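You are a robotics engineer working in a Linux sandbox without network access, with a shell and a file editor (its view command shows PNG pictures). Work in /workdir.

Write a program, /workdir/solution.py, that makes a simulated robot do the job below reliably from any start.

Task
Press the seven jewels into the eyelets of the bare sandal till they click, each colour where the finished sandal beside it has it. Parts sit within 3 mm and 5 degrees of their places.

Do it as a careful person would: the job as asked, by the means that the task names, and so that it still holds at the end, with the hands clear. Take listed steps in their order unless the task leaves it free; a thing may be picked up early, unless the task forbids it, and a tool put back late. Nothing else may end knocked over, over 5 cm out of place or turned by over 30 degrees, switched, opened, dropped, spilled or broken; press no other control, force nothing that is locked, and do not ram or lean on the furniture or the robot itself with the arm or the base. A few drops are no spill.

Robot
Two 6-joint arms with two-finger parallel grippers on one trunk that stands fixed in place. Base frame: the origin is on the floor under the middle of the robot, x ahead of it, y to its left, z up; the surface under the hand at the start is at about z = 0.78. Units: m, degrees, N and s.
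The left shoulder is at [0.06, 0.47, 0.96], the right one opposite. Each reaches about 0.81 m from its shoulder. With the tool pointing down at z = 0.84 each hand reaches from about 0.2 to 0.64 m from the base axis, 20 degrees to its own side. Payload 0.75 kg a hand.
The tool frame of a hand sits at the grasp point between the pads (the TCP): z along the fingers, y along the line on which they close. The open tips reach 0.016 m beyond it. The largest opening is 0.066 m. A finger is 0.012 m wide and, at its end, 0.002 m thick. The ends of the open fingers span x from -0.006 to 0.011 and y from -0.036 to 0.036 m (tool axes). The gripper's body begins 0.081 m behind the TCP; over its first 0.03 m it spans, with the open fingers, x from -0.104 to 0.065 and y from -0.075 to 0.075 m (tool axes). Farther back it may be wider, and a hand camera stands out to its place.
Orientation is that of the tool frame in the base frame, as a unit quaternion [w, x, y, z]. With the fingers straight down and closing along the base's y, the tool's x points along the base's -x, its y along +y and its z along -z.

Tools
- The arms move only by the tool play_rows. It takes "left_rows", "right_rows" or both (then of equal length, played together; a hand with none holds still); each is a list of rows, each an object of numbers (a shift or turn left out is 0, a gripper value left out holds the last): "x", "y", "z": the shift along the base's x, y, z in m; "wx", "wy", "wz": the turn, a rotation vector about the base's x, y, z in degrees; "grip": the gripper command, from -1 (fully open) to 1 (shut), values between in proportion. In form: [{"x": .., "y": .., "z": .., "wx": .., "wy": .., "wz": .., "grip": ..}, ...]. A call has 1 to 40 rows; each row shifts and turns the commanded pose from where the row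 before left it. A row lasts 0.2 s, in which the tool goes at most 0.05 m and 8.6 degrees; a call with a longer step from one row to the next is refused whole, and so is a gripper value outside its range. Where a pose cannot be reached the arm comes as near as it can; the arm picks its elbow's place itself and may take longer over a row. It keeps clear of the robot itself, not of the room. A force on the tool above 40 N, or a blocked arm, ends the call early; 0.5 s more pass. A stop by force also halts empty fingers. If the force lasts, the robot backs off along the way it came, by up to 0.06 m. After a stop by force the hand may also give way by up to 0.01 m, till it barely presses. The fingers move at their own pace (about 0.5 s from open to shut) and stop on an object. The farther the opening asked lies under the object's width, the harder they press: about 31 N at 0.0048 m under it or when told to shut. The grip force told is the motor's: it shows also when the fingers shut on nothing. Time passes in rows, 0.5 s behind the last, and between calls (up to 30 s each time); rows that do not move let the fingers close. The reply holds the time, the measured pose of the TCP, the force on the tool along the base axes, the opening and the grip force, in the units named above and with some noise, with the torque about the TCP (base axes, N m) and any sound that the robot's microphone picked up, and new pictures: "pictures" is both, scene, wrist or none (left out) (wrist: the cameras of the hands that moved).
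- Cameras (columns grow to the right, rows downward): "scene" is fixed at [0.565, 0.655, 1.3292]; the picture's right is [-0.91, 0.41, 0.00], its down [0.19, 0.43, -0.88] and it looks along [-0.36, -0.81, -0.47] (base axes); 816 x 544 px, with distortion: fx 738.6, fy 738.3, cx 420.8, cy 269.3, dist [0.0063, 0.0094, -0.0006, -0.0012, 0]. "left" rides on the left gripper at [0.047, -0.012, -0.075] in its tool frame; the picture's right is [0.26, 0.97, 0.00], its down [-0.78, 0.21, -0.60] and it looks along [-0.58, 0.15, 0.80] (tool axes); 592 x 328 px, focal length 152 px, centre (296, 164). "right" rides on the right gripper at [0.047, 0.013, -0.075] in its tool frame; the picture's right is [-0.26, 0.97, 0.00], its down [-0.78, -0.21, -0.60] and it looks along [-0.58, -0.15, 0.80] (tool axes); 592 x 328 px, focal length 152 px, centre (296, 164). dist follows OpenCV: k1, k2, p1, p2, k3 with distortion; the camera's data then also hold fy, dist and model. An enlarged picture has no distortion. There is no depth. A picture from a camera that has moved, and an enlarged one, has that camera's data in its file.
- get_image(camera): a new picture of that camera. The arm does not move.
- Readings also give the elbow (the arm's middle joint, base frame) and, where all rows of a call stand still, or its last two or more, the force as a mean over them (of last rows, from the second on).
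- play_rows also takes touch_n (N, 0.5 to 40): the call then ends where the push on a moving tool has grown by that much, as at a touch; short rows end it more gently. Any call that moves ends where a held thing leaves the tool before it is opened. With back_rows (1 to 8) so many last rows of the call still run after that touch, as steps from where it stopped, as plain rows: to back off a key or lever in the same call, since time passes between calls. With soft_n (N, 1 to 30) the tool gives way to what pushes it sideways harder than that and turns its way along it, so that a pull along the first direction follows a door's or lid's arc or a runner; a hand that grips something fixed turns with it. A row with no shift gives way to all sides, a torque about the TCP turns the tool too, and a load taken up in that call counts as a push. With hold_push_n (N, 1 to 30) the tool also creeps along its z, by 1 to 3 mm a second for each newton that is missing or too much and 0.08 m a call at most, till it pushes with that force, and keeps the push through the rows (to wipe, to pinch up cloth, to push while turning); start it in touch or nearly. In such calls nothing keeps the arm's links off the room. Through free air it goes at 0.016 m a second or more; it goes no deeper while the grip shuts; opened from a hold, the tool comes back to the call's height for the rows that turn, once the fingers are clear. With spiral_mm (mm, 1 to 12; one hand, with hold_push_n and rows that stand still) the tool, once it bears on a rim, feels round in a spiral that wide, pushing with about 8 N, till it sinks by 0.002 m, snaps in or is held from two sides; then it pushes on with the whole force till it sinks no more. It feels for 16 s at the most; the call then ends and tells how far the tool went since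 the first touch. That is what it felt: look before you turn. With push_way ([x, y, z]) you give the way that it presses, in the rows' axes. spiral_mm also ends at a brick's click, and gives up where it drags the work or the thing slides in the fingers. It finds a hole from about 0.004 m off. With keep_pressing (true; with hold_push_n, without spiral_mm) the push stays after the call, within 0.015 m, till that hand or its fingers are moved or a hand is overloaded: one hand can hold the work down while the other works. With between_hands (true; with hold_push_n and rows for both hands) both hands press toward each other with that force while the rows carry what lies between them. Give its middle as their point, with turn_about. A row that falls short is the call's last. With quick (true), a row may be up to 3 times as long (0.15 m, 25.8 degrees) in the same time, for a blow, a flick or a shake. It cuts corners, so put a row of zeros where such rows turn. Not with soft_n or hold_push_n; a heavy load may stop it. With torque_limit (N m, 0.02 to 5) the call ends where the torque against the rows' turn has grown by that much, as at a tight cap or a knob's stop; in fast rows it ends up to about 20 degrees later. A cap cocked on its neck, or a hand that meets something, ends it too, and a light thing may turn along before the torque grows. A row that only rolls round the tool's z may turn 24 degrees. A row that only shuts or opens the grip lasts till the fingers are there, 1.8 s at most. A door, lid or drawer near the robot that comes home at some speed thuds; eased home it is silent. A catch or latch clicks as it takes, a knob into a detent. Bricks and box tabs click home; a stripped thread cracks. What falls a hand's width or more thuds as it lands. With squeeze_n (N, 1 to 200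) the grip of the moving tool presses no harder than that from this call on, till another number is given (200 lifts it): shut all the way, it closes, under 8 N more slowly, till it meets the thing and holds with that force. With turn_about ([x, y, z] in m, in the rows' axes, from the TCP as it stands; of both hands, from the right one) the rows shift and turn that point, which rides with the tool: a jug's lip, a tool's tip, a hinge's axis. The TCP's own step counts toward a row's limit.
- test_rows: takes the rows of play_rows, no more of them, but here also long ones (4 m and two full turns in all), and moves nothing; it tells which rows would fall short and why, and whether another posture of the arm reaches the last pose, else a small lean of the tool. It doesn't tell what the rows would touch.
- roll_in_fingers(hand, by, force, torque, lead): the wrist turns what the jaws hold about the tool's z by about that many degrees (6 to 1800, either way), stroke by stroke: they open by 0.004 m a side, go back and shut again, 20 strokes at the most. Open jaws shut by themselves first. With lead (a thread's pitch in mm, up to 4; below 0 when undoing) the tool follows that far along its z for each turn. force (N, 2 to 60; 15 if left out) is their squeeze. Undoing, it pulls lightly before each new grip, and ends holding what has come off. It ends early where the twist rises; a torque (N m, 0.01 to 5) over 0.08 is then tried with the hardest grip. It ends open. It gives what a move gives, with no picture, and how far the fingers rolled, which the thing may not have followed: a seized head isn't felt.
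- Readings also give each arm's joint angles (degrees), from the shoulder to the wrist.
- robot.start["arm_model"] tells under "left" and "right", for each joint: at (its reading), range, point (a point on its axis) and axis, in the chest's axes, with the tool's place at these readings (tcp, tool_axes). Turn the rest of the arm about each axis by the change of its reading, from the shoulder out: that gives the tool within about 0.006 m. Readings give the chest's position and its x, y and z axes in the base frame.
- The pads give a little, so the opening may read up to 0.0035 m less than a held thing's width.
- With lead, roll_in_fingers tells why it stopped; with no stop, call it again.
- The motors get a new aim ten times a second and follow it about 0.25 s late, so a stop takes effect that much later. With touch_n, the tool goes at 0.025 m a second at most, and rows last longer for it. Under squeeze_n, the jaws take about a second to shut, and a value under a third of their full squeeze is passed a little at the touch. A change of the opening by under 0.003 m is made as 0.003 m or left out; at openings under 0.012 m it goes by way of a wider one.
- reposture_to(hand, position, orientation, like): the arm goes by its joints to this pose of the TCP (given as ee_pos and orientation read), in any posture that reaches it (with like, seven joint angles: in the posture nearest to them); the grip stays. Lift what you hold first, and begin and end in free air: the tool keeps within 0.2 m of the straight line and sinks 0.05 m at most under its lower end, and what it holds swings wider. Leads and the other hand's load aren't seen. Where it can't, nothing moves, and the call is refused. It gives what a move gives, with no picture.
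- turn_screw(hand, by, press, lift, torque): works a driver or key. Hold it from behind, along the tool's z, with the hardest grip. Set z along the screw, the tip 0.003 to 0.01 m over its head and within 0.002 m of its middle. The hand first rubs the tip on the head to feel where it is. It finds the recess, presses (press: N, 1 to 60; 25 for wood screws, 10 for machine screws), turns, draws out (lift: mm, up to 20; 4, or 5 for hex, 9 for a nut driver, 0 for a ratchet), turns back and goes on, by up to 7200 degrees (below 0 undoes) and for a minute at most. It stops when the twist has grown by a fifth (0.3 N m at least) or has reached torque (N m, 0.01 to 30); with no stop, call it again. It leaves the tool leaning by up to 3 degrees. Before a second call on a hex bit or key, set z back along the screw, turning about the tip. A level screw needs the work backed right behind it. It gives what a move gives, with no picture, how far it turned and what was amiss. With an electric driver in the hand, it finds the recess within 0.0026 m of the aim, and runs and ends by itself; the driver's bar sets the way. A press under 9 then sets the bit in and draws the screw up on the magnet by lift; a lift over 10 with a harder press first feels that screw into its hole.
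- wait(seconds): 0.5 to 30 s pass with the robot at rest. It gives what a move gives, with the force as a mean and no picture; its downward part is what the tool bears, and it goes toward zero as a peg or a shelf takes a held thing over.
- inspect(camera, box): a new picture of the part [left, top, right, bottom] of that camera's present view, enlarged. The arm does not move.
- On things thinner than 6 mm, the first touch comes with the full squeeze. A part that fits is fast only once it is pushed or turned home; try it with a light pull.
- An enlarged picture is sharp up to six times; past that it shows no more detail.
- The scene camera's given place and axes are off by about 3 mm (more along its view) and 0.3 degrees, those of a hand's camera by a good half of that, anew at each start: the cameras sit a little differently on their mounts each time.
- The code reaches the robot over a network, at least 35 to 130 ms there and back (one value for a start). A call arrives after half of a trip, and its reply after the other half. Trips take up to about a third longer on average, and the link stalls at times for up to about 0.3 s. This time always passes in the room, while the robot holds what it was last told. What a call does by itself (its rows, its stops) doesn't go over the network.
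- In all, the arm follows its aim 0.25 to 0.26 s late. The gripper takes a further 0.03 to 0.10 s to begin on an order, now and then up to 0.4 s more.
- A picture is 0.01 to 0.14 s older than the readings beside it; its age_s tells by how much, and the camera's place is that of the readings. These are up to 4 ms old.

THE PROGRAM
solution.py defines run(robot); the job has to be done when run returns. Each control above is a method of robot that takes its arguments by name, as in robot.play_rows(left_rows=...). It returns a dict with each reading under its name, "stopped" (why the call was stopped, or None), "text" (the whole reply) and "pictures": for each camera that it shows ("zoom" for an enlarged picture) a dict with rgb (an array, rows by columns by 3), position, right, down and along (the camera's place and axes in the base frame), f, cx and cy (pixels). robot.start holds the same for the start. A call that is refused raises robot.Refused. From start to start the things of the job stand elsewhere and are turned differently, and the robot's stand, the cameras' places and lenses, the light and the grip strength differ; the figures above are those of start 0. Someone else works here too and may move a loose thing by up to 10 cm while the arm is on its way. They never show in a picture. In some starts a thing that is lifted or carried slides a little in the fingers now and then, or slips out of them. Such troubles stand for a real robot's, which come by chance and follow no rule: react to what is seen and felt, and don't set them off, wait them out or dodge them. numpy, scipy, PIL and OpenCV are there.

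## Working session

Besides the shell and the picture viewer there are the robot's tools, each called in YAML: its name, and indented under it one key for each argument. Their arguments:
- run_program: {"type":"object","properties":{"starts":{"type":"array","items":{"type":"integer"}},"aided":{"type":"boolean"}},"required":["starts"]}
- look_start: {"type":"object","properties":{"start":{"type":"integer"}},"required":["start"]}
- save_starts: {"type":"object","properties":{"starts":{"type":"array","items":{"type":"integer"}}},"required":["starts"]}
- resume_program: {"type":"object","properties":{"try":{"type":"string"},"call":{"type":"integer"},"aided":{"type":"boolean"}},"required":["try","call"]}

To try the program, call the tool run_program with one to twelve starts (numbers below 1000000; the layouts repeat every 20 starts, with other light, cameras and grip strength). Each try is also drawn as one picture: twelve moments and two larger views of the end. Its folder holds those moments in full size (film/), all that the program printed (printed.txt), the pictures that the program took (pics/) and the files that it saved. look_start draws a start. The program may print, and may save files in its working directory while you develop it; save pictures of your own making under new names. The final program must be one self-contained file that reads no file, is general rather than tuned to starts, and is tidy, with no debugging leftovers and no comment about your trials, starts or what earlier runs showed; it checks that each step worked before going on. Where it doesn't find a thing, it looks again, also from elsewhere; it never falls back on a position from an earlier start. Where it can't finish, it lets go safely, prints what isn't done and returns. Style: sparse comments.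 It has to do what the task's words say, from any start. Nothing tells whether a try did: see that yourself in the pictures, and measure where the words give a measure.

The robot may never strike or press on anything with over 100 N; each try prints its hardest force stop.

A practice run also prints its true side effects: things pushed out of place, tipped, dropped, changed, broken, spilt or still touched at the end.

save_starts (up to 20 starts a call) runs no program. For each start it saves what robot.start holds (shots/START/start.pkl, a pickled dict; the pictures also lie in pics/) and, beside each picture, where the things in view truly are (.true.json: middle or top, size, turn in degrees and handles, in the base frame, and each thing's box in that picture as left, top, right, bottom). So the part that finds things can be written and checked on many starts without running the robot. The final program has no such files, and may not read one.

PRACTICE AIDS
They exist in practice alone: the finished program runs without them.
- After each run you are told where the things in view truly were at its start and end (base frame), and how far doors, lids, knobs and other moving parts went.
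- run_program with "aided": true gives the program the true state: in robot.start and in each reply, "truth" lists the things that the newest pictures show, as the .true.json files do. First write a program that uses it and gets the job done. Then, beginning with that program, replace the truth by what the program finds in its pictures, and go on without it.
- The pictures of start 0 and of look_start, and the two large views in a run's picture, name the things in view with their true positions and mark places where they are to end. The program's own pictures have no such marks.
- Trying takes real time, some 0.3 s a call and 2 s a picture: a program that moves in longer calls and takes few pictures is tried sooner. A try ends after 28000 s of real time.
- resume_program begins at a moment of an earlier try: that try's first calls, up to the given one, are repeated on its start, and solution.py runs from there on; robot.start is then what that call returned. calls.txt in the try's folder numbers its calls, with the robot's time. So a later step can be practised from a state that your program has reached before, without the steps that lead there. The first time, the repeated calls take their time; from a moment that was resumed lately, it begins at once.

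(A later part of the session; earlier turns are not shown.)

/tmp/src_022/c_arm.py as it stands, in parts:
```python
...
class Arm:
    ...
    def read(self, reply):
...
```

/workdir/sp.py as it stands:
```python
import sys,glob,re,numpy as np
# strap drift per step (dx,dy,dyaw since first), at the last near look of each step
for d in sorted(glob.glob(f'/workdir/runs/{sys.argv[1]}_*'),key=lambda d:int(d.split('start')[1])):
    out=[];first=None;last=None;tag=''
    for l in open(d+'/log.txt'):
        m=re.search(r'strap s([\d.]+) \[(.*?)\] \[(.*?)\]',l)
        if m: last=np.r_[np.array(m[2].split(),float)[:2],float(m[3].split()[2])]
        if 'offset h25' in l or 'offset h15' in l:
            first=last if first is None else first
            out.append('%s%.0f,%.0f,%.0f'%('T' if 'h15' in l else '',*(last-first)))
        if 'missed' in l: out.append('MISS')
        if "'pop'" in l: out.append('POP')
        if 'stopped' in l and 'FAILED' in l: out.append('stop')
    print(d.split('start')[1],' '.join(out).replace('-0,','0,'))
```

```bash
cd /workdir && cat x/dbg.py && cat ctx.py of.py sm.py fv.py
```

```text
import time,traceback,pickle,sys
_LOGF=[]
ROB=[None]
def P(*a):
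    r=ROB[0]; _LOGF.append('%4d %6.1f '%(r.n,r.t)+' '.join(str(x) for x in a))
def wrap(obj,name,after=None,before=None):
    f=getattr(obj,name) if not isinstance(obj,dict) else obj[name]
    def g(*a,**k):
        if before: before(*a,**k)
        try: r=f(*a,**k)
        except Failed as e:
            if name in('step',): P('FAILED',e)
            raise
        if after: after(r,*a,**k)
        return r
    if isinstance(obj,dict): obj[name]=g
    else: setattr(obj,name,g)
def mm(v): return np.round(np.asarray(v)*1e3,1)
G=globals(); SURVEY=[False]; KEEP=[]
def keep(kind,view,**k):
    KEEP.append(dict(kind=kind,n=_N[0],jpg=cv2.imencode('.jpg',np.asarray(view.raw,np.uint8),[1,96])[1],f=view.f,c=view.c,R=view.pose.R,p=view.pose.p,hidden=cv2.imencode('.png',view.hidden)[1],**k))
def _fj(J,view,place,within,axis=None,cone=180):
    if view.depth(place)>0.23:
        if J: P('    spot',mm(place),round(J.score,2),'tilt %.0f'%angle(J.pose.z,UP))
        return
    if J is None: P('  n%d no jewel'%_N[0]); note(view,[],'none'); return
    loc=view.tool.inv()*J.pose
    P('  n%d jewel s%.2f fit%.2f'%(_N[0],J.score,J.fit),'at',mm(J.pose.p),'tilt %.0f'%angle(J.pose.z,UP),'local',mm(loc.p),loc.z,'tone',None if J.tone is None else np.round(J.tone))
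    keep('jewel',view,place=place,within=within,axis=axis,cone=cone,JR=J.pose.R,Jp=J.pose.p,score=J.score)
    note(view,[(jewel_outline,J.pose)],'s%.2f'%J.score)
wrap(G,'find_jewel',_fj)
def _fs(r,view,guess,filled,within,lean):
    P('  n%d strap s%.2f'%(_N[0],r[1]),mm(r[0].p),np.degrees(turn_of(r[0].R)),''.join('x' if f else 'o' for f in filled))
    keep('strap',view,gR=guess.R,gp=guess.p,filled=list(filled),within=within,lean=lean,SR=r[0].R,Sp=r[0].p,score=r[1])
    note(view,[(lambda e:joined(strap_parts(filled,e)),r[0])],'strap %.2f'%r[1])
wrap(G,'fit_strap',_fs)
wrap(G,'fit_parts',lambda r,view,parts,guess,*a:P('  calib',round(r[1],2),mm((guess.inv()*r[0]).p)) if parts.func is finger_parts else None)
def _js(r,view,place,*a): P('  n%d survey'%_N[0],mm(place)); keep('survey',view,place=place); note(view,[(lambda e:circle(0,.012,20),Pose(np.eye(3),p)) for p in r],'survey')
wrap(G,'jewel_spots',_js)
def _sg(r,view,place,*a): P('  n%d guesses'%_N[0],mm(place),[(mm(g.p),round(toe_ahead(view,g),2)) for g in r]); keep('wide',view,place=place); note(view,[(lambda e:joined(strap_parts(NONE_SET,e)),g) for g in r],'wide')
wrap(G,'strap_guesses',_sg)
wrap(G,'bare_eyelets',lambda r,*a:P('  bare',''.join('o' if b else 'x' for b in r)))
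def _fb(r,view,guess,*a):
    P('  n%d board s%.2f'%(_N[0],r[1]),mm(r[0].p),np.degrees(turn_of(r[0].R))); note(view,[(lambda e:BOARD_LINES,r[0])],'board %.2f'%r[1])
wrap(G,'fit_board',_fb)
wrap(G,'cup_gap',lambda r,l:P('  gap %.1f'%(r*1e3)) if sys._getframe(2).f_code.co_name=='snug_up' else None)
wrap(G,'support',lambda r,*a,**k:P('  support %.2f'%r) if k else None)
def _pg(r,hand,jewel,parts,blocks,*a):
    if sys._getframe(3).f_code.co_name=='pick' and len(r)>1: P('  plan cost %.0f tight %.0f'%(r[0],tightness(r[1],r[2].opening,blocks,3.5)),'walls',[(round(float(b.beside(jewel.p))*1e3),round((b.pose.p[2]-jewel.p[2])*1e3)) for b in blocks if b.beside(jewel.p)<.03])
wrap(G,'plan_grasp',_pg)
_J0=Jewel.__init__
def _ji(s,*a,**k):
    _J0(s,*a,**k)
    if sys._getframe(1).f_code.co_name=='review': P('   seat fit %.2f tilt %.0f'%(s.fit,angle(s.pose.z,a[1].z)),mm(a[1].inv()(s.pose.p)))
Jewel.__init__=_ji
wrap(Job,'review',lambda r,s:P('  filled',''.join('C' if c else 'x' if f else 'o' for f,c in zip(s.filled,s.clicked))))
wrap(G,'stone_tones',lambda r,*a:P('  tones',np.round(r).astype(int).tolist()))
wrap(G,'free_spot',lambda r,*a:P('  spot',mm(r)))
wrap(G,'plan_laying',lambda r,h,*a:P('  laying cost %.0f'%r[0],*(['tooltilt %.0f jeweltilt %.0f'%(angle(r[1].z,-UP),angle((r[1]*h.held).z,UP))] if len(r)>1 else [])))
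for n in('step','study_sandals','fetch','pick','lay','hand_over','set_jewel','press_with_tips','seek_strap','back_off','review','pull_out','finish'):
    if hasattr(Job,n): wrap(Job,n,before=(lambda n:lambda *a:P(n.upper(),*[x.side for x in a if isinstance(x,Hand)]) if n!='step' else None)(n))
wrap(Job,'eyelets_like',lambda r,s,t:P('  eyelet',[int(k) for k in r],np.array([norm(chroma(t)-chroma(o)) for o in s.tones])))
wrap(Job,'close_in',lambda r,s,k,h,w:P('  offset h%.0f'%(h*1e3),mm(s.offset(k)),'F',s.left.force,'held',s.left.held and mm(s.left.held.p)))
wrap(Hand,'take',before=lambda h,j,g,R:P(' take',h.side,g.part,int(round(np.degrees(np.arctan2(g.local.z[0],-g.local.z[2])))),'skew %.0f'%np.degrees(np.arcsin(g.local.z[1])),'open %.0f'%(g.opening*1e3),'tilt %.0f'%angle(R[:,2],-UP),'want',mm(g.local.p),'q',np.round(np.degrees(h.chain.posture(g.tool(j,R)))) if h.chain.posture(g.tool(j,R)) is not None else None))
wrap(Grasp,'misfit',lambda r,*a:P('  misfit %.2f'%r,'blocked'*bool(a[2])))
wrap(Arm,'play',lambda r,h,poses,grip=None,rest=0,**o:P('  ',h.side,'grip',grip,o,'w %.1f'%(h.width*1e3),'F',h.force,mm(h.pose.p)) if grip==1 or sys._getframe(2).f_code.co_name=='press' else None)
_mv=Arm.move
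def _move(h,goal,*a,**k):
    q0,l0,sl,p0=h.q.copy(),h.lead.copy(),h.slack(),h.pose
    pl=h.play; got=[]
    h.play=lambda poses,**o:(got.append(poses),pl(poses,**o))[1]
    try: _mv(h,goal,*a,**k)
    finally: del h.play
    KEEP.append(dict(kind='move',side=h.side,by=sys._getframe(2).f_code.co_name,q0=q0,l0=l0,slack=sl,q=h.q.copy(),aim=h.chain.inverse(got[0][-1],h.q)[0],goal=h.chain.inverse(goal,h.q)[0],miss=h.pose.to(goal),way=p0.to(goal),F=h.force,R=h.pose.R))
Arm.move=_move
wrap(Hand,'plumb',lambda r,h,*a:P('  lean',h.side,np.degrees(h.lean)))
wrap(Arm,'touch_down',lambda r,h,p:P('  touched',mm(h.pose.p-p.p),'F',h.force))
wrap(Arm,'move',lambda r,h,goal,*a,**k:P('  !! far off',h.side,mm(h.pose.to(goal)[:3]),'F',h.force) if norm(h.pose.to(goal)[:3])>0.012 else None)
class Spy:
    def __init__(s,robot): s._r=robot; s.n=0; s.t=0
    def __getattr__(s,name):
        f=getattr(s._r,name)
        if name in('start','Refused'): return f
        def g(**k):
            r=f(**k); s.n+=1; s.t=r.get('time',s.t)
            odd={a:b for a,b in r.items() if a=='heard' or 'reach' in a or (a=='stopped' and b)}
            if odd: P('  !!',name,odd)
            return r
        return g
def run(robot):
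    robot=ROB[0]=Spy(robot); t=time.process_time(); job=Job(robot)
    try: job.work()
    except Exception: P(traceback.format_exc()); print(traceback.format_exc()[-600:])
    finally:
        open('log.txt','w').write('\n'.join(_LOGF)); pickle.dump(KEEP,open('keep.pkl','wb'))
        print('fails',sum('FAILED' in l for l in _LOGF),'clicked',sum(job.clicked),'filled',sum(job.filled),'cpu %.0f'%(time.process_time()-t))
import sys,re
# ctx.py RUN PATTERN [nth] [lines before] : log context
L=[l for l in open(f'/workdir/runs/{sys.argv[1]}/log.txt').read().split('\n') if '    spot' not in l]
I=[i for i,l in enumerate(L) if re.search(sys.argv[2],l)]
nb=int(sys.argv[4]) if len(sys.argv)>4 else 8; na=int(sys.argv[5]) if len(sys.argv)>5 else 0
for n in (sys.argv[3].split(',') if len(sys.argv)>3 else ['0']):
    if int(n)>=len(I): continue
    i=I[int(n)]; print('--',sys.argv[1])
    for l in L[max(0,i-nb):i+1+na]: print(re.sub(r'\s+',' ',re.sub(r" tone .*|, 'push_way[^}]*| fit\d\.\d\d|jewel (?=s)",'',l[:4]+l[11:]))[:150])
import sys,glob,re,numpy as np
for d in sorted(glob.glob(f'/workdir/runs/{sys.argv[1]}_*'),key=lambda d:int(d.split('start')[1])):
    out=[];cur=[]
    for l in open(d+'/log.txt'):
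        if 'SET_JEWEL' in l or 'PRESS_W' in l: cur=[]; out.append(cur)
        m=re.search(r'offset h(\d+) \[(.*?)\]',l)
        if m: v=np.array(m[2].split(),float); cur.append('%.1f,%.1f'%tuple(v[:2])+('/%.0f'%v[2] if int(m[1])<9 else ''))
        if "'snap'" in l: cur.append('S')
        if 'left grip None' in l: cur.append('p')
    print(d.split('start')[1],' | '.join(' '.join(c[-int(sys.argv[2]):]) for c in out if c))
import sys,glob,re,collections
tot=collections.Counter(); steps=collections.Counter()
for d in sorted(glob.glob(f'/workdir/runs/{sys.argv[1]}_*'),key=lambda d:int(d.split('start')[1])):
    cur='';take='';s=d.split('start')[1]
    for l in open(d+'/log.txt'):
        m=re.match(r'\s*\d+\s+[\d.]+ ([A-Z_]{3,})',l)
        if m and m[1] not in('FAILED','BACK_OFF','SEEK_STRAP'): cur=m[1]; take=''; steps[cur]+=1
        if ' take ' in l: w=l.split(); take=w[3][0]+':'+w[4]+('' if cur!='PICK' else ('<70' if abs(int(w[5]))<70 else '>125' if abs(int(w[5]))>125 else '')); steps[cur+' '+take]+=1
        if 'FAILED' in l: tot[(cur+' '+take,re.sub(r'\(.*','',l.split('FAILED')[1].strip())[:40],s)]+=1
K=collections.defaultdict(list)
for (a,b,s),n in tot.items(): K[(a,b)].append(f'{s}x{n}' if n>1 else s)
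for k in sorted(K): print(k[0],'|',k[1],'|',' '.join(K[k]))
print(dict(steps))
exec(open('/workdir/dev.py').read())
import re
# fv.py RUN STEP MSG [per run] [skip] [back]: the last jewel picture(s) before such failures
run,step,msg=sys.argv[1:4]; per=int(sys.argv[4]) if len(sys.argv)>4 else 1; skip=int(sys.argv[5]) if len(sys.argv)>5 else 0; back=[int(b) for b in sys.argv[6].split(',')] if len(sys.argv)>6 else [1]
ims=[]
for d in sorted(glob.glob(f'/workdir/runs/{run}*'),key=lambda d:int(d.split('start')[1])):
    cur='';ns=[];got=[]
    for l in open(d+'/log.txt'):
        m=re.match(r'\s*\d+\s+[\d.]+ ([A-Z_]{3,})',l)
        if m and m[1] not in('FAILED','BACK_OFF','SEEK_STRAP'): cur=m[1]
        if ' take ' in l: w=l.split(); cur=cur.split()[0]+' '+w[3][0]+':'+w[4]+' '+w[5]
        m=re.search(r' n(\d+) (jewel|strap|no jewel)',l)
        if m: ns.append(int(m[1]))
        if 'FAILED' in l and re.search(step,cur) and msg in l: got.append([ns[-b] for b in back])
    for g in got[skip:skip+per]:
        for n in g:
            im=cv2.imread(d+'/n%03d.jpg'%n)[:,96:496,::-1]; ims.append(label(im,'start'+d.split('start')[1]+' n%d'%n,320))
ims=ims[:15]; sheet(ims,min(5,len(ims)) if len(back)!=2 else 4,0.66); print(len(ims))
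```

```bash
cd /workdir && cat dev.py && cat t7.py && python3 of.py 022 14 | cut -c1-900
```

```text
import glob,pickle,sys
for _f in sorted(glob.glob('/workdir/src/*.py')): exec(compile(open(_f).read(),_f,'exec'))
np.set_printoptions(precision=2,suppress=True,linewidth=200)
def qm(q): return Rotation.from_quat([q[1],q[2],q[3],q[0]]).as_matrix()
def mkview(p,pose=None): return View(p['rgb'],p['f'],(p['cx'],p['cy']),pose or pose_of_picture(p))
def draw(view,outline,pose,im=None,col=(255,0,255),k=1):
    im=np.clip(view.raw,0,255).astype(np.uint8).copy() if im is None else im
    X,T,w=outline(pose.inv()(view.pose.p))
    for u in view.project(pose(X)): cv2.circle(im,(int((u[0]*k-.5)*16),int((u[1]*k-.5)*16)),10,col,-1,cv2.LINE_AA,4)
    return im
def sheet(ims,cols,scale=1,out='/workdir/v/m.png'):
    h=max(i.shape[0] for i in ims);w=max(i.shape[1] for i in ims)
    W=np.zeros((h*((len(ims)+cols-1)//cols),w*cols,3),np.uint8)
    for k,i in enumerate(ims): W[k//cols*h:k//cols*h+i.shape[0],k%cols*w:k%cols*w+i.shape[1]]=np.clip(i if i.ndim==3 else i[...,None],0,255)
    if scale!=1: W=cv2.resize(W,None,fx=scale,fy=scale,interpolation=cv2.INTER_AREA)
    cv2.imwrite(out,W[...,::-1])
def label(im,s,y=12):
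    im=np.ascontiguousarray(im); cv2.putText(im,s,(2,y),0,0.42,(0,0,0),3); cv2.putText(im,s,(2,y),0,0.42,(255,255,255),1); return im
import json,time
def kview(k):
    v=View(cv2.imdecode(k['jpg'],1),k['f'],k['c'],Pose(k['R'],k['p'])); v.hidden=cv2.imdecode(k['hidden'],0); return v
def truth(s):
    T={(t['name'],tuple(t['centre'])):t for f in glob.glob(f'/workdir/shots/{s}/pics/*.true.json') for t in json.load(open(f))['things']}
    T=list(T.values())
    B=[t['centre'] for t in T if t['name']=='sandal board']+[np.add(t['centre'],[.062,-.07,-.03]) for t in T if t['name']=='bare sandal']+[np.add(t['centre'],[-.062,-.07,-.037]) for t in T if t['name']=='finished sandal']
    return np.array(B[0] if B else [.39,-.05,.792]),[t for t in T if 'jewel' in t['name']],T
exec(open('dev.py').read())
import re
out={};t0=time.time()
V={'a':(0.0003,0.02,(0.6,0.5,0.4)),'b':(0.002,0.05,(0.6,0.5,0.4)),'c':(0.0002,0.01,(1.0,0.6,0.4,0.4))}
for d in sorted(glob.glob('runs/022_*')):
    K={k['n']:k for k in pickle.load(open(d+'/keep.pkl','rb')) if 'n' in k}
    L=open(d+'/log.txt').read().split('\n')
    for i,l in enumerate(L):
        if 'SET_JEWEL' not in l: continue
        m=re.search(r'n(\d+) jewel',L[i+1])
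        if not m: continue
        k0=K[int(m[1])]; v0=kview(k0); loc0=v0.pose.inv()*Pose(k0['JR'],k0['Jp']); ns=[]
        for x in L[i+1:]:
            if re.search(r' [A-Z_]{4,}',x): break
            m=re.search(r'n(\d+) strap',x)
            if m: ns.append(int(m[1]))
        views=[]
        for n in ns[:-1]:
            v=kview(K[n]); v.hidden=cv2.warpPerspective(v0.hidden,v.matrix()@np.linalg.inv(v0.matrix()),tuple(v.size),flags=cv2.INTER_NEAREST); views.append(v)
        for name,(w,le,re_) in V.items():
            loc=loc0;seq=[]
            for v in views:
                J=Jewel(v,v.pose*loc,w,le,re_); loc=v.pose.inv()*J.pose; dd=loc.p-loc0.p; s=unit(loc0.p)
                seq.append((dd@s*1e3,norm(dd-(dd@s)*s)*1e3,J.fit,angle(loc.z,loc0.z)))
            if seq: out.setdefault(name,[]).append(np.array(seq))
for n,S in out.items():
    A=np.array([s[-1] for s in S]); al=np.vstack(S)
    print(n,len(A),'depth',np.percentile(A[:,0],[0,10,50,90,100]),'across',np.percentile(al[:,1],[50,90,100]),'fit',np.percentile(al[:,2],[0,2,10,50]),'ang',np.percentile(A[:,3],[50,90,100]))
6 -0.9,0.2 -0.6,0.8 -0.7,-0.6 0.0,-0.6 1.1,0.4/-1 p S p p | 0.1,2.2 | -0.1,1.5 -1.9,0.7 -0.7,0.1 1.2,0.1 1.3,-0.8 -0.7,-0.4 0.2,-0.6/2 p S p p | -0.5,-1.6 -0.7,0.6 0.5,0.0 1.2,0.6/0 p S p p | -0.0,-1.7 -1.1,0.7 -2.3,0.3 1.6,1.9 -0.5,-0.2 0.4,-1.0/1 p S p p | 1.1,0.4 0.5,-1.4 -0.2,-0.9 -0.3,0.7 -0.4,0.6/2 p S p p | -2.1,1.0 1.4,1.6 -1.1,-0.3 -0.9,-2.4 -0.4,-0.7 0.5,0.9/-0 p S p p | 1.9,-0.3 -3.2,-0.9 -2.2,0.5 0.1,0.7 3.9,0.5/7 | 1.3,1.3 -1.8,-1.4 -1.4,-1.0 0.2,1.0 2.2,-0.7 -1.0,-1.1 2.1,-0.6 -1.5,2.1 0.1,0.6 -0.4,-0.9/3 p S p p
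11 -1.1,-0.6 0.1,-0.2 1.1,0.8/0 p S p p | 1.1,-0.1 -0.8,-0.5 -1.4,-0.7 2.2,-0.5 -2.0,1.9 0.2,0.8 0.0,-0.5/3 S p p | -1.1,-2.7 -0.8,-0.3 -0.5,-0.7 -1.0,0.9 0.6,-1.0 0.2,-0.0 0.6,-1.0/1 p p S p p | 1.2,-0.2 -1.2,1.0 1.3,-0.2 0.8,0.2 0.4,-0.1 0.8,-0.2/-0 S p p | -0.8,-1.0 -0.3,1.0 1.9,-0.4 -0.9,0.0 -1.1,-0.1 -7.0,-2.5 4.4,0.3 3.7,4.0 -0.4,-0.7 0.8,1.0/-1 p S p p | 0.2,-0.2 -0.8,0.7 0.3,0.4 -0.3,0.1/2 p S p p | -1.7,-0.7 2.9,3.1 -0.0,-2.4 -0.5,0.4 -0.4,0.3/2 p S p p
15 -0.3,3.6 -0.0,-0.2 -0.1,-0.1/3 p S p p | -0.4,2.8 0.6,0.1 -0.7,-0.1/3 S p p | -1.2,-0.5 -3.3,-0.6 6.3,3.2 -1.7,-1.0 0.1,1.3 -1.4,-0.2 -2.5,-0.8 3.4,2.7 -1.0,-1.0 1.7,0.5/0 p S p p | -0.0,1.1 0.2,0.3 -0.2,-0.2/5 | -0.3,0.8 -0.0,0.2 -0.5,-0.1/2 S p p | -1.1,0.7 -1.0,-0.0 -0.7,-0.3 0.7,-1.7 -0.7,-0.1 -0.6,-0.3/3 S p p | 0.6,0.8 -3.9,-2.2 -6.2,-3.0 14.2,8.5 -2.6,-1.6 -4.4,-2.2 6.2,5.3 -2.8,-2.9 -2.2,-1.5 4.1,2.8 5.2,1.6/4 | -3.8,-1.6 -1.8,-1.1 9.1,7.8 -1.5,-3.4 -4.4,-0.9 1.1,1.4 -1.5,-1.6 5.3,3.9 -1.4,-1.8 0.7,0.3/1 p S p p | -0.2,1.0 -0.5,0.1 0.0,0.2/2 p S p p
16 0.4,1.3 -0.4,-0.2 0.1,-0.8/3 S p p | -1.1,0.6 -2.2,1.1 2.2,1.1 -0.6,-0.3 0.0,-0.3/3 p S p p | 1.9,1.6 -1.0,0.0 -1.5,-1.2 -0.9,-1.1 1.0,-1.3 0.3,-0.2 0.2,-0.6/2 S p p | -2.4,2.1 0.6,0.4 -0.0,-1.6 0.5,0.6 -0.6,0.2 0.1,-0.4/2 S p p | -1.0,-0.6 0.8,0.7 1.4,-0.1 -0.2,-0.0 2.5,0.4/-4 p p p p p | -0.0,-0.7 -0.3,-0.4/6 -0.5,0.0/0 p S p p | 0.7,1.2 -6.2,-3.0 3.8,3.3 2.9,0.4 -3.3,-2.0 4.1,5.9 -0.2,-1.8 -4.0,-0.8 -3.0,-0.6 -7.4,-4.9 7.1,4.4/2 | 0.6,2.7 -0.1,-1.0 -0.3,0.3 -3.5,-1.0/6 | 0.0,1.6 0.5,0.0 -2.2,-1.0/5 | 0.6,2.4 1.0,0.8 0.4,-0.4 -2.6,-1.3/6 | 0.7,1.4 1.6,0.4 -1.4,-0.8 0.9,-0.4 1.0,0.7 -0.5,1.9 0.2,-1.3 -0.2,2.1 -1.5,-1.4 -0.2,-0.5 -3.5,-1.2/6 | -0.0,2.7 2.6,0.2 -0.5,-0.2 -2.5,-0.8/5 | 1.4,2.7 0.7,0.5 -0.7,-0.7 -0.1,0.7 -2.3,-0.6/5 p S p p | -0.7,0.6 -0.1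,0.2 1.3,0.3/-1 p p p | -0.9,1.8 -2.2,1.1/5 1.2,-2.7/7 0.4,1.0/4 -1.2,1.1/5 -0.7,0.4/7 0.4,-1.4/2 p S p p
17 -0.1,0.9 -0.3,1.0 0.1,1.0 -2.2,0.4 -0.7,-1.0 1.3,1.1 2.5,-2.4 0.0,-0.3 0.6,0.8/0 p S p p | -3.3,1.5 -1.0,-0.8 0.5,-0.7 -0.6,0.4 0.4,0.3/2 p S p p | -2.8,1.4 0.9,-0.4 -1.1,1.2 -0.3,1.0 2.2,-0.3 -0.9,-1.2 -0.2,1.3 -0.5,0.3 0.5,-0.1/2 S p p | -1.5,0.4 -0.7,0.9 1.8,0.2 -1.6,0.4 1.3,0.3 -0.4,1.3 2.5,-0.1 -0.6,-0.8 -0.2,-0.2/2 S p p | -1.9,0.9 -0.4,0.8 1.9,-1.1 -2.8,1.5 2.7,-1.1 -0.0,0.8 0.7,0.2/1 S p p | -1.0,-0.5 -0.3,1.0 2.4,-0.6 -0.0,-0.7 0.7,-0.4/1 S p p | -2.6,-1.0 4.4,1.8 -2.7,-0.2 -1.3,-0.2 2.4,0.3 -1.5,-1.3 2.6,1.0 0.2,1.7 -1.5,-0.9 -0.0,0.3/1 p S p p
18 -3.6,1.0 -0.1,-1.8 -0.6,-0.2 0.9,0.2/1 p S p p | 0.5,0.8 0.3,-0.3 1.5,0.5/0 p p S p p | 0.0,1.1 -1.3,-0.7 0.2,0.8 0.1,-0.1 -1.1,-0.7/5 p S p p | 1.3,-2.1 -0.3,1.0 -0.9,0.6 -1.0,0.0 0.5,-1.1 -1.9,-1.1 -3.0,-0.4 0.2,-1.0 6.5,2.8/4 | 0.6,0.5 0.4,0.4 0.2,-0.5/3 p S p p | 0.2,1.8 -0.0,0.0 2.7,0.9/-4 | 1.1,-0.5 -0.6,-0.8 0.2,0.1 1.2,0.3/-1 p S p p | -0.2,-0.0 1.1,1.6 -1.2,0.6 1.1,0.2 -1.8,0.3 0.3,0.2 0.2,-0.0/1 p S p p | -1.2,-0.8 0.3,-0.2 -0.2,0.0/0 p S p p
```

```bash
cd /workdir && time python3 t7.py && python3 sm.py 022 && cat ly.py && python3 ly.py 022
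```

```text
a 54 depth [-0.95 -0.62 -0.1   0.4   0.97] across [0.22 0.46 0.87] fit [0.22 0.32 0.52 0.71] ang [1.36 2.04 3.06]
b 54 depth [-3.83 -2.87 -0.72  2.62  4.66] across [0.27 0.44 1.25] fit [0.27 0.35 0.54 0.77] ang [2.47 3.94 9.93]
c 54 depth [-0.49 -0.31 -0.04  0.22  0.59] across [0.2  0.44 0.78] fit [0.21 0.31 0.51 0.7 ] ang [0.45 1.05 1.92]
HAND_OVER  | the jewel is not where it was | 6 16
HAND_OVER  | the right arm was stopped  | 6
HAND_OVER l:cup | the jewel lies otherwise than it seemed | 15
LAY  | the right arm was stopped  | 15
PICK r:cup | something is in the fingers' way | 11
PICK r:cup>125 | the jewel is not where it was | 11
PICK r:pin | something is in the fingers' way | 17 18x2
PICK r:pin | the fingers did not close on the jewel | 6x2 11 15
PICK r:pin | the fingers do not get round the jewel | 18
PICK r:pin | the jewel is not where it was | 11x3 16 18
PICK r:pin | the right arm was stopped  | 15
PICK r:pin>125 | the jewel lies otherwise than it seemed | 11
SET_JEWEL  | the hand came down beside the eyelet | 6 15x2 16x6 18x2
SET_JEWEL  | the sandal is not where it was | 6
{'STUDY_SANDALS': 6, 'FETCH': 94, 'PICK': 94, 'PICK r:pin': 57, 'HAND_OVER': 63, 'HAND_OVER l:cup': 43, 'SET_JEWEL': 55, 'PICK r:pin>125': 17, 'LAY': 35, 'PICK r:cup<70': 7, 'REVIEW': 8, 'FINISH': 6, 'PICK r:cup': 8, 'PICK r:cup>125': 4, 'PRESS_WITH_TIPS': 2, 'PICK l:cup': 1}
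import sys,glob,re,numpy as np
for d in sorted(glob.glob(f'/workdir/runs/{sys.argv[1]}_*'),key=lambda d:int(d.split('start')[1])):
    L=open(d+'/log.txt').read().split('\n'); out=[]
    num=lambda s:np.array(re.findall(r'-?\d+\.?\d*',s),float)
    for i,l in enumerate(L):
        if ' LAY ' in l:
            blk=L[i:i+8]
            sp=[num(b.split('spot')[1]) for b in blk if ' spot [' in b and '    spot' not in b]; jt=[b.split('jeweltilt')[1] for b in blk if 'jeweltilt' in b]; pz=[num(b.split('F')[1]) for b in blk if 'hold_push' in b]
            if not(sp and jt and pz): out.append('?'); continue
            res=None
            for j in range(i+5,min(i+60,len(L))):
                if '    spot' in L[j]:
                    v=num(L[j].split('spot')[1])
                    if v[3]>.42 and np.hypot(*(v[:2]-sp[0][:2]))<45 and (res is None or np.hypot(*(v[:2]-sp[0][:2]))<res[0]): res=(np.hypot(*(v[:2]-sp[0][:2])),v[4])
                if 'PICK' in L[j]: break
            out.append('%s z%.0f F%.0f>%s'%(jt[0].strip(),pz[0][5],pz[0][2],'%.0f@%.0f'%res[::-1] if res else '-'))
    print(d.split('start')[1],' | '.join(out))
6 ? | ? | ? | ? | ? | ? | ? | ? | ?
11 ? | ? | ? | ? | ?
15 ? | ? | ? | ? | ? | ?
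16 ? | ? | ? | ? | ? | ? | ? | ?
17 ? | ?
18 ? | ? | ? | ? | ?
real	0m13.844s
user	0m13.195s
sys	0m0.944s
```

```bash
cd /workdir && cat > ly.py <<'EOF'
import sys,glob,re,numpy as np
# ly.py RUN : for each lay: how it was picked, laying tilt, how it was found afterwards
for d in sorted(glob.glob(f'/workdir/runs/{sys.argv[1]}_*'),key=lambda d:int(d.split('start')[1])):
    L=open(d+'/log.txt').read().split('\n'); out=[]
    num=lambda s:np.array(re.findall(r'-?\d+\.?\d*',s),float)
    take='';tilt='';t0=''
    for i,l in enumerate(L):
        m=re.search(r'jewel s.* tilt (\d+)',l)
        if m: tilt=m[1]
        if ' take ' in l: w=l.split(); take='%s:%s%s(t%s)'%(w[3][0],w[4],w[5],tilt)
        if ' LAY ' in l:
            blk=L[i:i+8]
            sp=[num(b.split('spot')[1]) for b in blk if ' spot [' in b and '    spot' not in b]; jt=[b.split('jeweltilt')[1] for b in blk if 'jeweltilt' in b]
            if not(sp and jt): out.append(take+' ?'); continue
            res=None
            for j in range(i+5,min(i+60,len(L))):
                if '    spot' in L[j]:
                    v=num(L[j].split('spot')[1])
                    if v[3]>.42 and np.hypot(*(v[:2]-sp[0][:2]))<45 and (res is None or np.hypot(*(v[:2]-sp[0][:2]))<res[0]): res=(np.hypot(*(v[:2]-sp[0][:2])),v[4])
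                if 'PICK' in L[j]: break
            out.append('%s lay%s>%s'%(take,jt[0].strip(),'%.0f@%.0f'%res[::-1] if res else '-'))
    print(d.split('start')[1],' | '.join(out))
EOF
python3 ly.py 022; python3 ly.py 019
```

```text
6 r:pin179(t180) lay140>146@20 | r:pin179(t180) lay120>171@20 | r:pin179(t180) lay125>141@25 | r:pin179(t180) lay125>160@21 | r:pin179(t180) lay125>140@19 | r:pin179(t180) lay120>146@33 | r:pin179(t180) lay145>143@19 | r:cup-42(t0) lay70>49@19 | r:cup54(t52) lay90>83@20
11 r:cup-42(t0) lay75>85@8 | r:cup-120(t91) lay90>84@6 | r:cup72(t90) lay90>94@8 | r:pin165(t164) lay135>158@11 | r:pin172(t174) lay145>82@27
15 r:pin179(t180) lay120>149@5 | r:cup132(t151) lay110>81@4 | r:cup-48(t4) lay75>85@8 | r:pin165(t180) lay135>150@4 | r:pin165(t180) lay140>150@4 | r:cup-132(t149) lay95>95@4
16 r:pin179(t180) lay120>144@19 | r:pin179(t180) lay125>157@15 | r:pin179(t180) lay120>144@21 | r:pin179(t180) lay125>160@16 | r:pin179(t180) lay120>78@24 | r:cup103(t96) lay90>95@5 | r:cup-42(t0) lay75>81@16 | r:cup-42(t0) lay75>80@21
17 r:cup114(t92) lay90>82@6 | r:cup90(t93) lay90>94@7
18 r:cup-42(t0) lay70>87@10 | r:cup134(t92) lay90>86@3 | l:cup120(t93) lay95>93@1 | r:cup84(t87) lay90>85@5 | r:cup90(t88) lay90>87@7
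0 r:cup90(t89) lay90>84@9 | r:cup90(t92) lay90>93@9 | r:cup-36(t4) lay65>52@8 | r:cup48(t50) lay85>89@16 | r:cup48(t48) lay80>89@9
2 r:cup-42(t0) lay75>86@8
3 r:cup-42(t0) lay75>93@27 | r:cup-42(t0) lay75>84@27 | r:cup90(t93) lay90>85@19 | r:cup90(t93) lay90>85@19
5 r:cup-90(t87) lay90>79@40 | r:cup-48(t5) lay80>- | r:cup-42(t0) lay75>- | r:cup84(t85) lay90>83@40 | r:cup66(t86) lay90>89@43
6 r:cup-42(t0) lay75>88@41
8 r:cup96(t87) lay90>83@25 | r:cup90(t91) lay90>87@25 | r:cup66(t46) lay90>81@25
9 r:cup96(t94) lay90>93@17 | r:cup96(t94) lay90>93@17 | r:cup-42(t0) lay75>90@14 | r:cup-42(t0) lay75>36@21 | r:cup54(t51) lay90>83@22 | r:cup54(t51) lay85>83@22
11 r:cup114(t88) lay90>82@5 | r:cup-36(t5) lay65>63@12 | r:cup72(t94) lay90>96@10
12 r:cup-90(t55) lay90>88@25 | r:cup-36(t6) lay65>48@30 | r:cup54(t51) lay90>90@28
15 r:cup-48(t5) lay75>87@2
16 r:pin179(t180) lay140>169@38 | r:cup-42(t0) lay75>82@33 | r:cup-42(t0) lay75>51@38 | r:cup54(t52) lay85>82@33
17 r:cup84(t88) lay90>84@14 | r:cup114(t91) lay90>83@12 | r:cup-90(t91) lay90>86@16
```

```bash
cd /workdir && grep -n -A14 "PICK right" runs/022_start16/log.txt | grep -B8 -A6 "pin 179" | grep -v "spot\|board" | cut -c1-170 | head -70
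```

```text
191- 191  305.6   gap 3.5
192- 193  307.1   n75 jewel s0.81 fit0.85 at [ 452.2 -273.3  790.3] tilt 91 local [14.7 -1.2 14.1] [ 0.97 -0.    0.23] tone [209. 194. 172.]
193- 193  307.1   gap 0.4
--
262: 258  393.5 PICK right
263- 261  401.7   n102 jewel s0.76 fit0.78 at [ 364.1 -109.7  802.3] tilt 180 local [-27.    1.9 103.7] [0.01 0.   1.  ] tone None
265- 262  401.7   plan cost 84 tight 0 walls [(15, 4)]
266- 263  407.8  take right pin 179 skew -0 open 15 tilt 1 want [ 4.7 -0.  22.8] q [ 50.  33.  88.   1.  59. -89.]
267- 266  411.2   n104 jewel s0.84 fit0.85 at [ 364.7 -109.5  803.8] tilt 177 local [10.  -4.  60.9] [0.06 0.01 1.  ] tone None
268- 268  413.5   n105 jewel s0.86 fit0.88 at [ 364.  -109.5  803.7] tilt 177 local [ 7.2  3.3 43.3] [0.02 0.01 1.  ] tone None
269- 270  415.6   n106 jewel s0.85 fit0.87 at [ 364.2 -109.6  803.8] tilt 177 local [ 8.8 -1.7 43.1] [ 0.02 -0.01  1.  ] tone None
270- 272  417.6   n107 jewel s0.85 fit0.87 at [ 364.2 -109.5  803.6] tilt 177 local [ 8.3 -1.8 43.1] [ 0.02 -0.01  1.  ] tone None
271- 274  420.1   n108 jewel s0.83 fit0.85 at [ 364.5 -109.   803.5] tilt 177 local [ 6.  -3.7 29.4] [ 0.02 -0.    1.  ] tone None
272- 276  422.5   n109 jewel s0.83 fit0.84 at [ 364.7 -108.9  804.2] tilt 177 local [ 4.3 -3.  20.2] [ 0.01 -0.01  1.  ] tone None
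--
274- 278  424.4   n110 jewel s0.88 fit0.89 at [ 364.7 -108.6  804. ] tilt 177 local [ 4.   0.6 20.6] [0.03 0.01 1.  ] tone None
275- 278  424.4   misfit 1.26 
276- 280  426.4   n111 jewel s0.89 fit0.90 at [ 364.4 -108.7  803.6] tilt 177 local [ 2.7  1.  23.4] [0.02 0.   1.  ] tone None
--
307: 306  469.0 PICK right
308- 309  476.9   n119 jewel s0.77 fit0.78 at [ 402.7 -359.8  790.7] tilt 180 local [-29.2  -1.  120.5] [-0.   -0.02  1.  ] tone None
310- 310  476.9   plan cost 84 tight 0 walls []
311- 311  483.7  take right pin 179 skew -0 open 15 tilt 1 want [ 4.7 -0.  22.8] q [  18.   18.  118.    1.   45. -151.]
312- 314  487.1   n121 jewel s0.79 fit0.80 at [ 406.7 -360.8  790.6] tilt 180 local [16.4 -0.6 62.3] [0.02 0.   1.  ] tone None
313- 316  489.4   n122 jewel s0.85 fit0.86 at [ 406.8 -360.4  789.9] tilt 180 local [ 6.2 -2.3 43.2] [ 0. -0.  1.] tone None
314- 318  491.4   n123 jewel s0.86 fit0.87 at [ 406.8 -360.   790.4] tilt 180 local [ 8.4 -1.  42.3] [ 0.02 -0.    1.  ] tone None
315- 320  494.1   n124 jewel s0.87 fit0.92 at [ 406.7 -359.8  790. ] tilt 178 local [ 5.8  0.3 29.7] [-0.    0.02  1.  ] tone None
316- 322  496.5   n125 jewel s0.87 fit0.92 at [ 406.5 -359.7  789.7] tilt 178 local [ 5.4 -0.8 23.7] [0.02 0.   1.  ] tone None
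317- 322  496.5   misfit 0.50 
--
319- 325  500.9   n126 jewel s0.73 fit0.86 at [ 406.3 -359.3  789.6] tilt 178 local [ 2.1  0.8 21.6] [0.01 0.   1.  ] tone None
320- 325  500.9   gap 1.7
321- 326  503.3    right grip 1 {'squeeze_n': 6} w 4.4 F [-3.56 -1.11  2.43] [ 405.  -357.5  811.1]
--
348: 347  539.0 PICK right
349- 350  546.8   n134 jewel s0.76 fit0.77 at [ 405.3 -293.9  792.2] tilt 180 local [-26.6   1.4 117.8] [-0. -0.  1.] tone None
351- 351  546.8   plan cost 84 tight 0 walls []
352- 352  553.2  take right pin 179 skew -0 open 15 tilt 1 want [ 4.7 -0.  22.8] q [  27.   22.  111.    1.   48. -129.]
353- 355  556.4   n136 jewel s0.83 fit0.84 at [ 409.1 -294.9  791.6] tilt 180 local [16.7 -1.9 63.4] [ 0.02 -0.    1.  ] tone None
354- 357  559.0   n137 jewel s0.86 fit0.86 at [ 409.6 -293.8  790.3] tilt 180 local [ 6.4 -1.3 45.1] [0.01 0.01 1.  ] tone None
355- 359  560.9   n138 jewel s0.86 fit0.86 at [ 409.5 -293.9  790.3] tilt 180 local [ 7.7 -1.4 43.1] [0.02 0.   1.  ] tone None
356- 361  563.0   n139 jewel s0.85 fit0.85 at [ 409.2 -294.   790.7] tilt 180 local [ 7.3  0.1 41.2] [0.02 0.   1.  ] tone None
357- 363  565.4   n140 jewel s0.85 fit0.85 at [ 409.3 -293.6  790.1] tilt 180 local [ 6.1 -2.  28.9] [ 0.02 -0.01  1.  ] tone None
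358- 365  567.9   n141 jewel s0.88 fit0.88 at [ 409.  -293.1  789.7] tilt 180 local [ 4.1 -1.  21.7] [ 0.02 -0.01  1.  ] tone None
--
360- 366  569.7   gap 1.8
361- 367  571.3    right grip 1 {'squeeze_n': 6} w 4.1 F [-2.01 -1.12  2.3 ] [ 407.  -291.1  811.3]
362- 368  572.6    right grip 1 {'squeeze_n': 200} w 3.7 F [-5.82 -1.98  2.22] [ 406.8 -291.4  811.3]
--
384: 386  604.9 PICK right
385- 389  612.6   n148 jewel s0.77 fit0.78 at [ 402.3 -359.   791.1] tilt 180 local [-27.6  -1.5 121.2] [-0.   -0.01  1.  ] tone None
387- 390  612.6   plan cost 84 tight 0 walls []
388- 391  619.0  take right pin 179 skew 0 open 15 tilt 1 want [ 4.7  0.  22.8] q [  18.   18.  118.    1.   45. -138.]
389- 394  622.0   n150 jewel s0.75 fit0.76 at [ 406.3 -360.3  789.9] tilt 180 local [15.3 -1.9 63.8] [0.02 0.   1.  ] tone None
390- 396  624.2   n151 jewel s0.84 fit0.84 at [ 406.5 -359.5  789.5] tilt 180 local [ 6.9 -1.7 44.2] [0.01 0.   1.  ] tone None
391- 398  626.2   n152 jewel s0.84 fit0.85 at [ 406.3 -359.6  789.6] tilt 180 local [ 6.2  0.4 42.2] [0.01 0.01 1.  ] tone None
392- 400  628.1   n153 jewel s0.83 fit0.84 at [ 406.4 -359.7  789.9] tilt 180 local [ 5.4  0.3 42.3] [0. 0. 1.] tone None
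393- 402  630.7   n154 jewel s0.83 fit0.84 at [ 406.6 -359.3  789.5] tilt 180 local [ 6.6 -1.6 30.6] [ 0.02 -0.    1.  ] tone None
394- 404  633.0   n155 jewel s0.85 fit0.86 at [ 406.7 -359.2  789.1] tilt 180 local [ 3.9 -0.2 23.7] [0.01 0.01 1.  ] tone None
--
396- 405  635.0   gap 3.9
397- 407  636.6   n156 jewel s0.72 fit0.91 at [ 406.6 -359.1  786.6] tilt 158 local [ 2.8  0.3 24.6] [-0.34 -0.13  0.93] tone None
398- 407  636.6   gap 3.0
--
423: 428  673.7 PICK right
424- 431  680.9   n162 jewel s0.75 fit0.76 at [ 407.  -294.9  790.2] tilt 180 local [-25.2   0.3 119.5] [-0.01 -0.01  1.  ] tone None
426- 432  680.9   plan cost 84 tight 0 walls []
427- 433  686.3  take right pin 179 skew -0 open 15 tilt 1 want [ 4.7 -0.  22.8] q [ 27.  22. 111.   1.  47. -87.]
428- 436  689.7   n164 jewel s0.84 fit0.84 at [ 408.9 -295.6  789.9] tilt 180 local [ 8.4 -3.  62.7] [ 0.01 -0.    1.  ] tone None
429- 438  692.0   n165 jewel s0.89 fit0.89 at [ 409.1 -295.1  789.9] tilt 180 local [ 8.3 -2.1 43.4] [ 0.02 -0.    1.  ] tone None
```

```bash
cd /workdir && python3 ctx.py 022_start11 "far off" 0 22 26; python3 sp.py 022
```

```text
-- 022_start11
 34 n14 s0.86 at [ 368.8 -112.5 786.9] tilt 92 local [19. -0.4 19.9] [0.98 0. 0.22]
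 36 n15 s0.84 at [ 369. -112.8 786.9] tilt 91 local [18.2 -1.1 13.4] [0.98 0. 0.19]
 36 misfit 0.52 
 37 gap 3.7
 39 n16 s0.79 at [ 369. -112.4 786.2] tilt 93 local [15.3 -1.2 13.1] [ 0.98 -0.01 0.21]
 39 gap 0.8
 40 right grip 1 {'squeeze_n': 6} w 4.3 F [-2.31 -3.09 3.09] [ 356.6 -101.2 796.7]
 41 right grip 1 {'squeeze_n': 200} w 3.7 F [-4.16 -5.86 2.57] [ 356.5 -101.5 796.7]
 43 HAND_OVER
 44 n17 s0.85 at [ 371.1 -111.6 816.1] tilt 93 local [15.8 -0.4 11.9] [ 0.98 -0. 0.21]
 48 n18 s0.87 at [425.5 31.8 904.3] tilt 53 local [15.2 -0.5 13.8] [ 0.98 -0.02 0.22]
 51 n19 s0.77 at [439.1 24.8 916.8] tilt 66 local [-27. -20.1 95.1] [ 0.36 0.2 -0.91]
 51 take left cup 0 skew -0 open 28 tilt 51 want [ 3.5 0. 14. ] q [ 41. 25. 107. 123. 29. -60.]
 54 n20 s0.81 at [437.1 34.8 913.4] tilt 45 local [ 8.7 1.2 45.1] [-0.23 -0.31 -0.92]
 56 n21 s0.86 at [432.4 28.6 912.9] tilt 45 local [12.5 -2.3 39. ] [-0. -0. -1.]
 58 n22 s0.87 at [432.6 28.2 912.2] tilt 48 local [ 7.8 1.2 35.6] [-0.02 0.04 -1. ]
 60 n23 s0.85 at [433.2 28.4 912.6] tilt 48 local [ 3.9 -1.3 33.1] [ 0. 0.01 -1. ]
 62 n24 s0.88 at [433. 28.4 912.1] tilt 48 local [ 5.4 2.3 20.7] [-0. -0. -1.]
 64 n25 s0.87 at [432.9 28.5 911.5] tilt 48 local [ 5.2 -0.5 14.8] [-0.01 0. -1. ]
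 64 misfit 0.79 
 65 left grip 1 {'squeeze_n': 6} w 15.5 F [-3.16 3.15 1.19] [436.6 39.2 921.3]
 66 left grip 1 {'squeeze_n': 200} w 14.6 F [-3.26 2.63 0.67] [436.5 39.2 921.1]
 69 !! far off right [ 1.3 1.1 -11.9] F [ 8.1 5.1 -0.4]
 69 SET_JEWEL
 70 n26 s0.92 at [433.3 28. 911.2] tilt 48 local [ 5.4 0.3 14.3] [-0.01 0. -1. ]
 70 eyelet [0] [0.25 0.87 0.87 1.33 1.35 1.32 1.33]
 72 n27 strap s0.95 [374.6 265.6 852.7] [-0.48 -0.64 -0.93] ooooooo
 72 lean left [2.8 1.47 0. ]
 74 n28 strap s0.92 [375.2 266.1 852.4] [ 0.49 0.46 -0.63] ooooooo
 74 support 0.92
 75 n29 s0.65 at [374.6 265. 878.4] tilt 0 local [ 5.3 0.4 14.6] [-0.01 -0.02 -1. ]
 75 offset h25 [-1.1 -0.6 21.3] F [ 0.4 -1.3 4.1] held [ 5.3 0.4 14.6]
 77 n30 strap s0.91 [375.3 266.3 852.4] [ 0.58 0.15 -0.51] ooooooo
 77 support 0.91
 77 offset h11 [ 0.1 -0.2 9.3] F [-3.3 1.4 2.5] held [ 4.9 0.4 15.7]
 79 n31 strap s0.93 [375.1 266.3 852.1] [ 0.34 0.13 -0.48] ooooooo
 79 support 0.93
 79 offset h0 [1.1 0.8 0.5] F [ 2. -1.3 3.5] held [ 4.7 0.5 16.1]
 80 left grip None {} w 14.6 F [2.06 0.11 6.18] [379.6 268.4 869.8]
 81 !! play_rows {'heard': 'snap'}
 81 left grip None {} w 14.6 F [ 5.39 -1.92 19.37] [380.2 268.3 868.2]
 82 left grip None {} w 14.6 F [-6. 3.3 -2.9] [379.6 268.6 868.3]
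 84 FETCH
 89 n32 board s0.97 [453.8 152.9 793.2] [ 0.03 0.67 -5.23]
 89 lean right [-0.06 2.79 0. ]
 89 n33 survey [424.8 -35.1 795. ]
 89 n34 s0.92 at [331.9 -87.8 790.7] tilt 88 local [101.6 -53.6 232.8] [ 0.73 0.68 -0.04]
 89 PICK right
 92 n35 s0.85 at [334.6 -96.5 787.7] tilt 89 local [-22.8 -7.2 121.5] [ 0.76 0.65 -0.01]
6 0,0,0 1,2,0 2,0,0 0,2,0 2,3,0 4,0,1 stop 4,4,3 2,3,3 2,3,3
11 0,0,0 -1,3,3 -2,2,3 -4,6,8 -3,6,8 -6,9,9 -8,9,9
15 0,0,0 0,-1,0 1,-1,-0 stop 1,-1,0 1,-2,-0 1,1,0 stop 1,0,-0 1,0,-1 1,0,-0
16 0,0,0 -2,-2,-1 0,2,2 -2,-2,1 -1,2,2 T-2,3,3 0,0,3 -2,-4,2 -3,-5,2 -4,-4,1 -5,-4,-0 -5,-4,0 -7,-3,-1 -5,5,0 T-6,6,0
17 0,0,0 6,4,1 4,2,3 4,4,2 2,7,3 0,5,3 7,4,3
18 0,0,0 -1,2,2 -3,4,7 -5,5,7 -4,5,6 -3,4,7 -4,5,8 -6,7,8 -7,5,8
```

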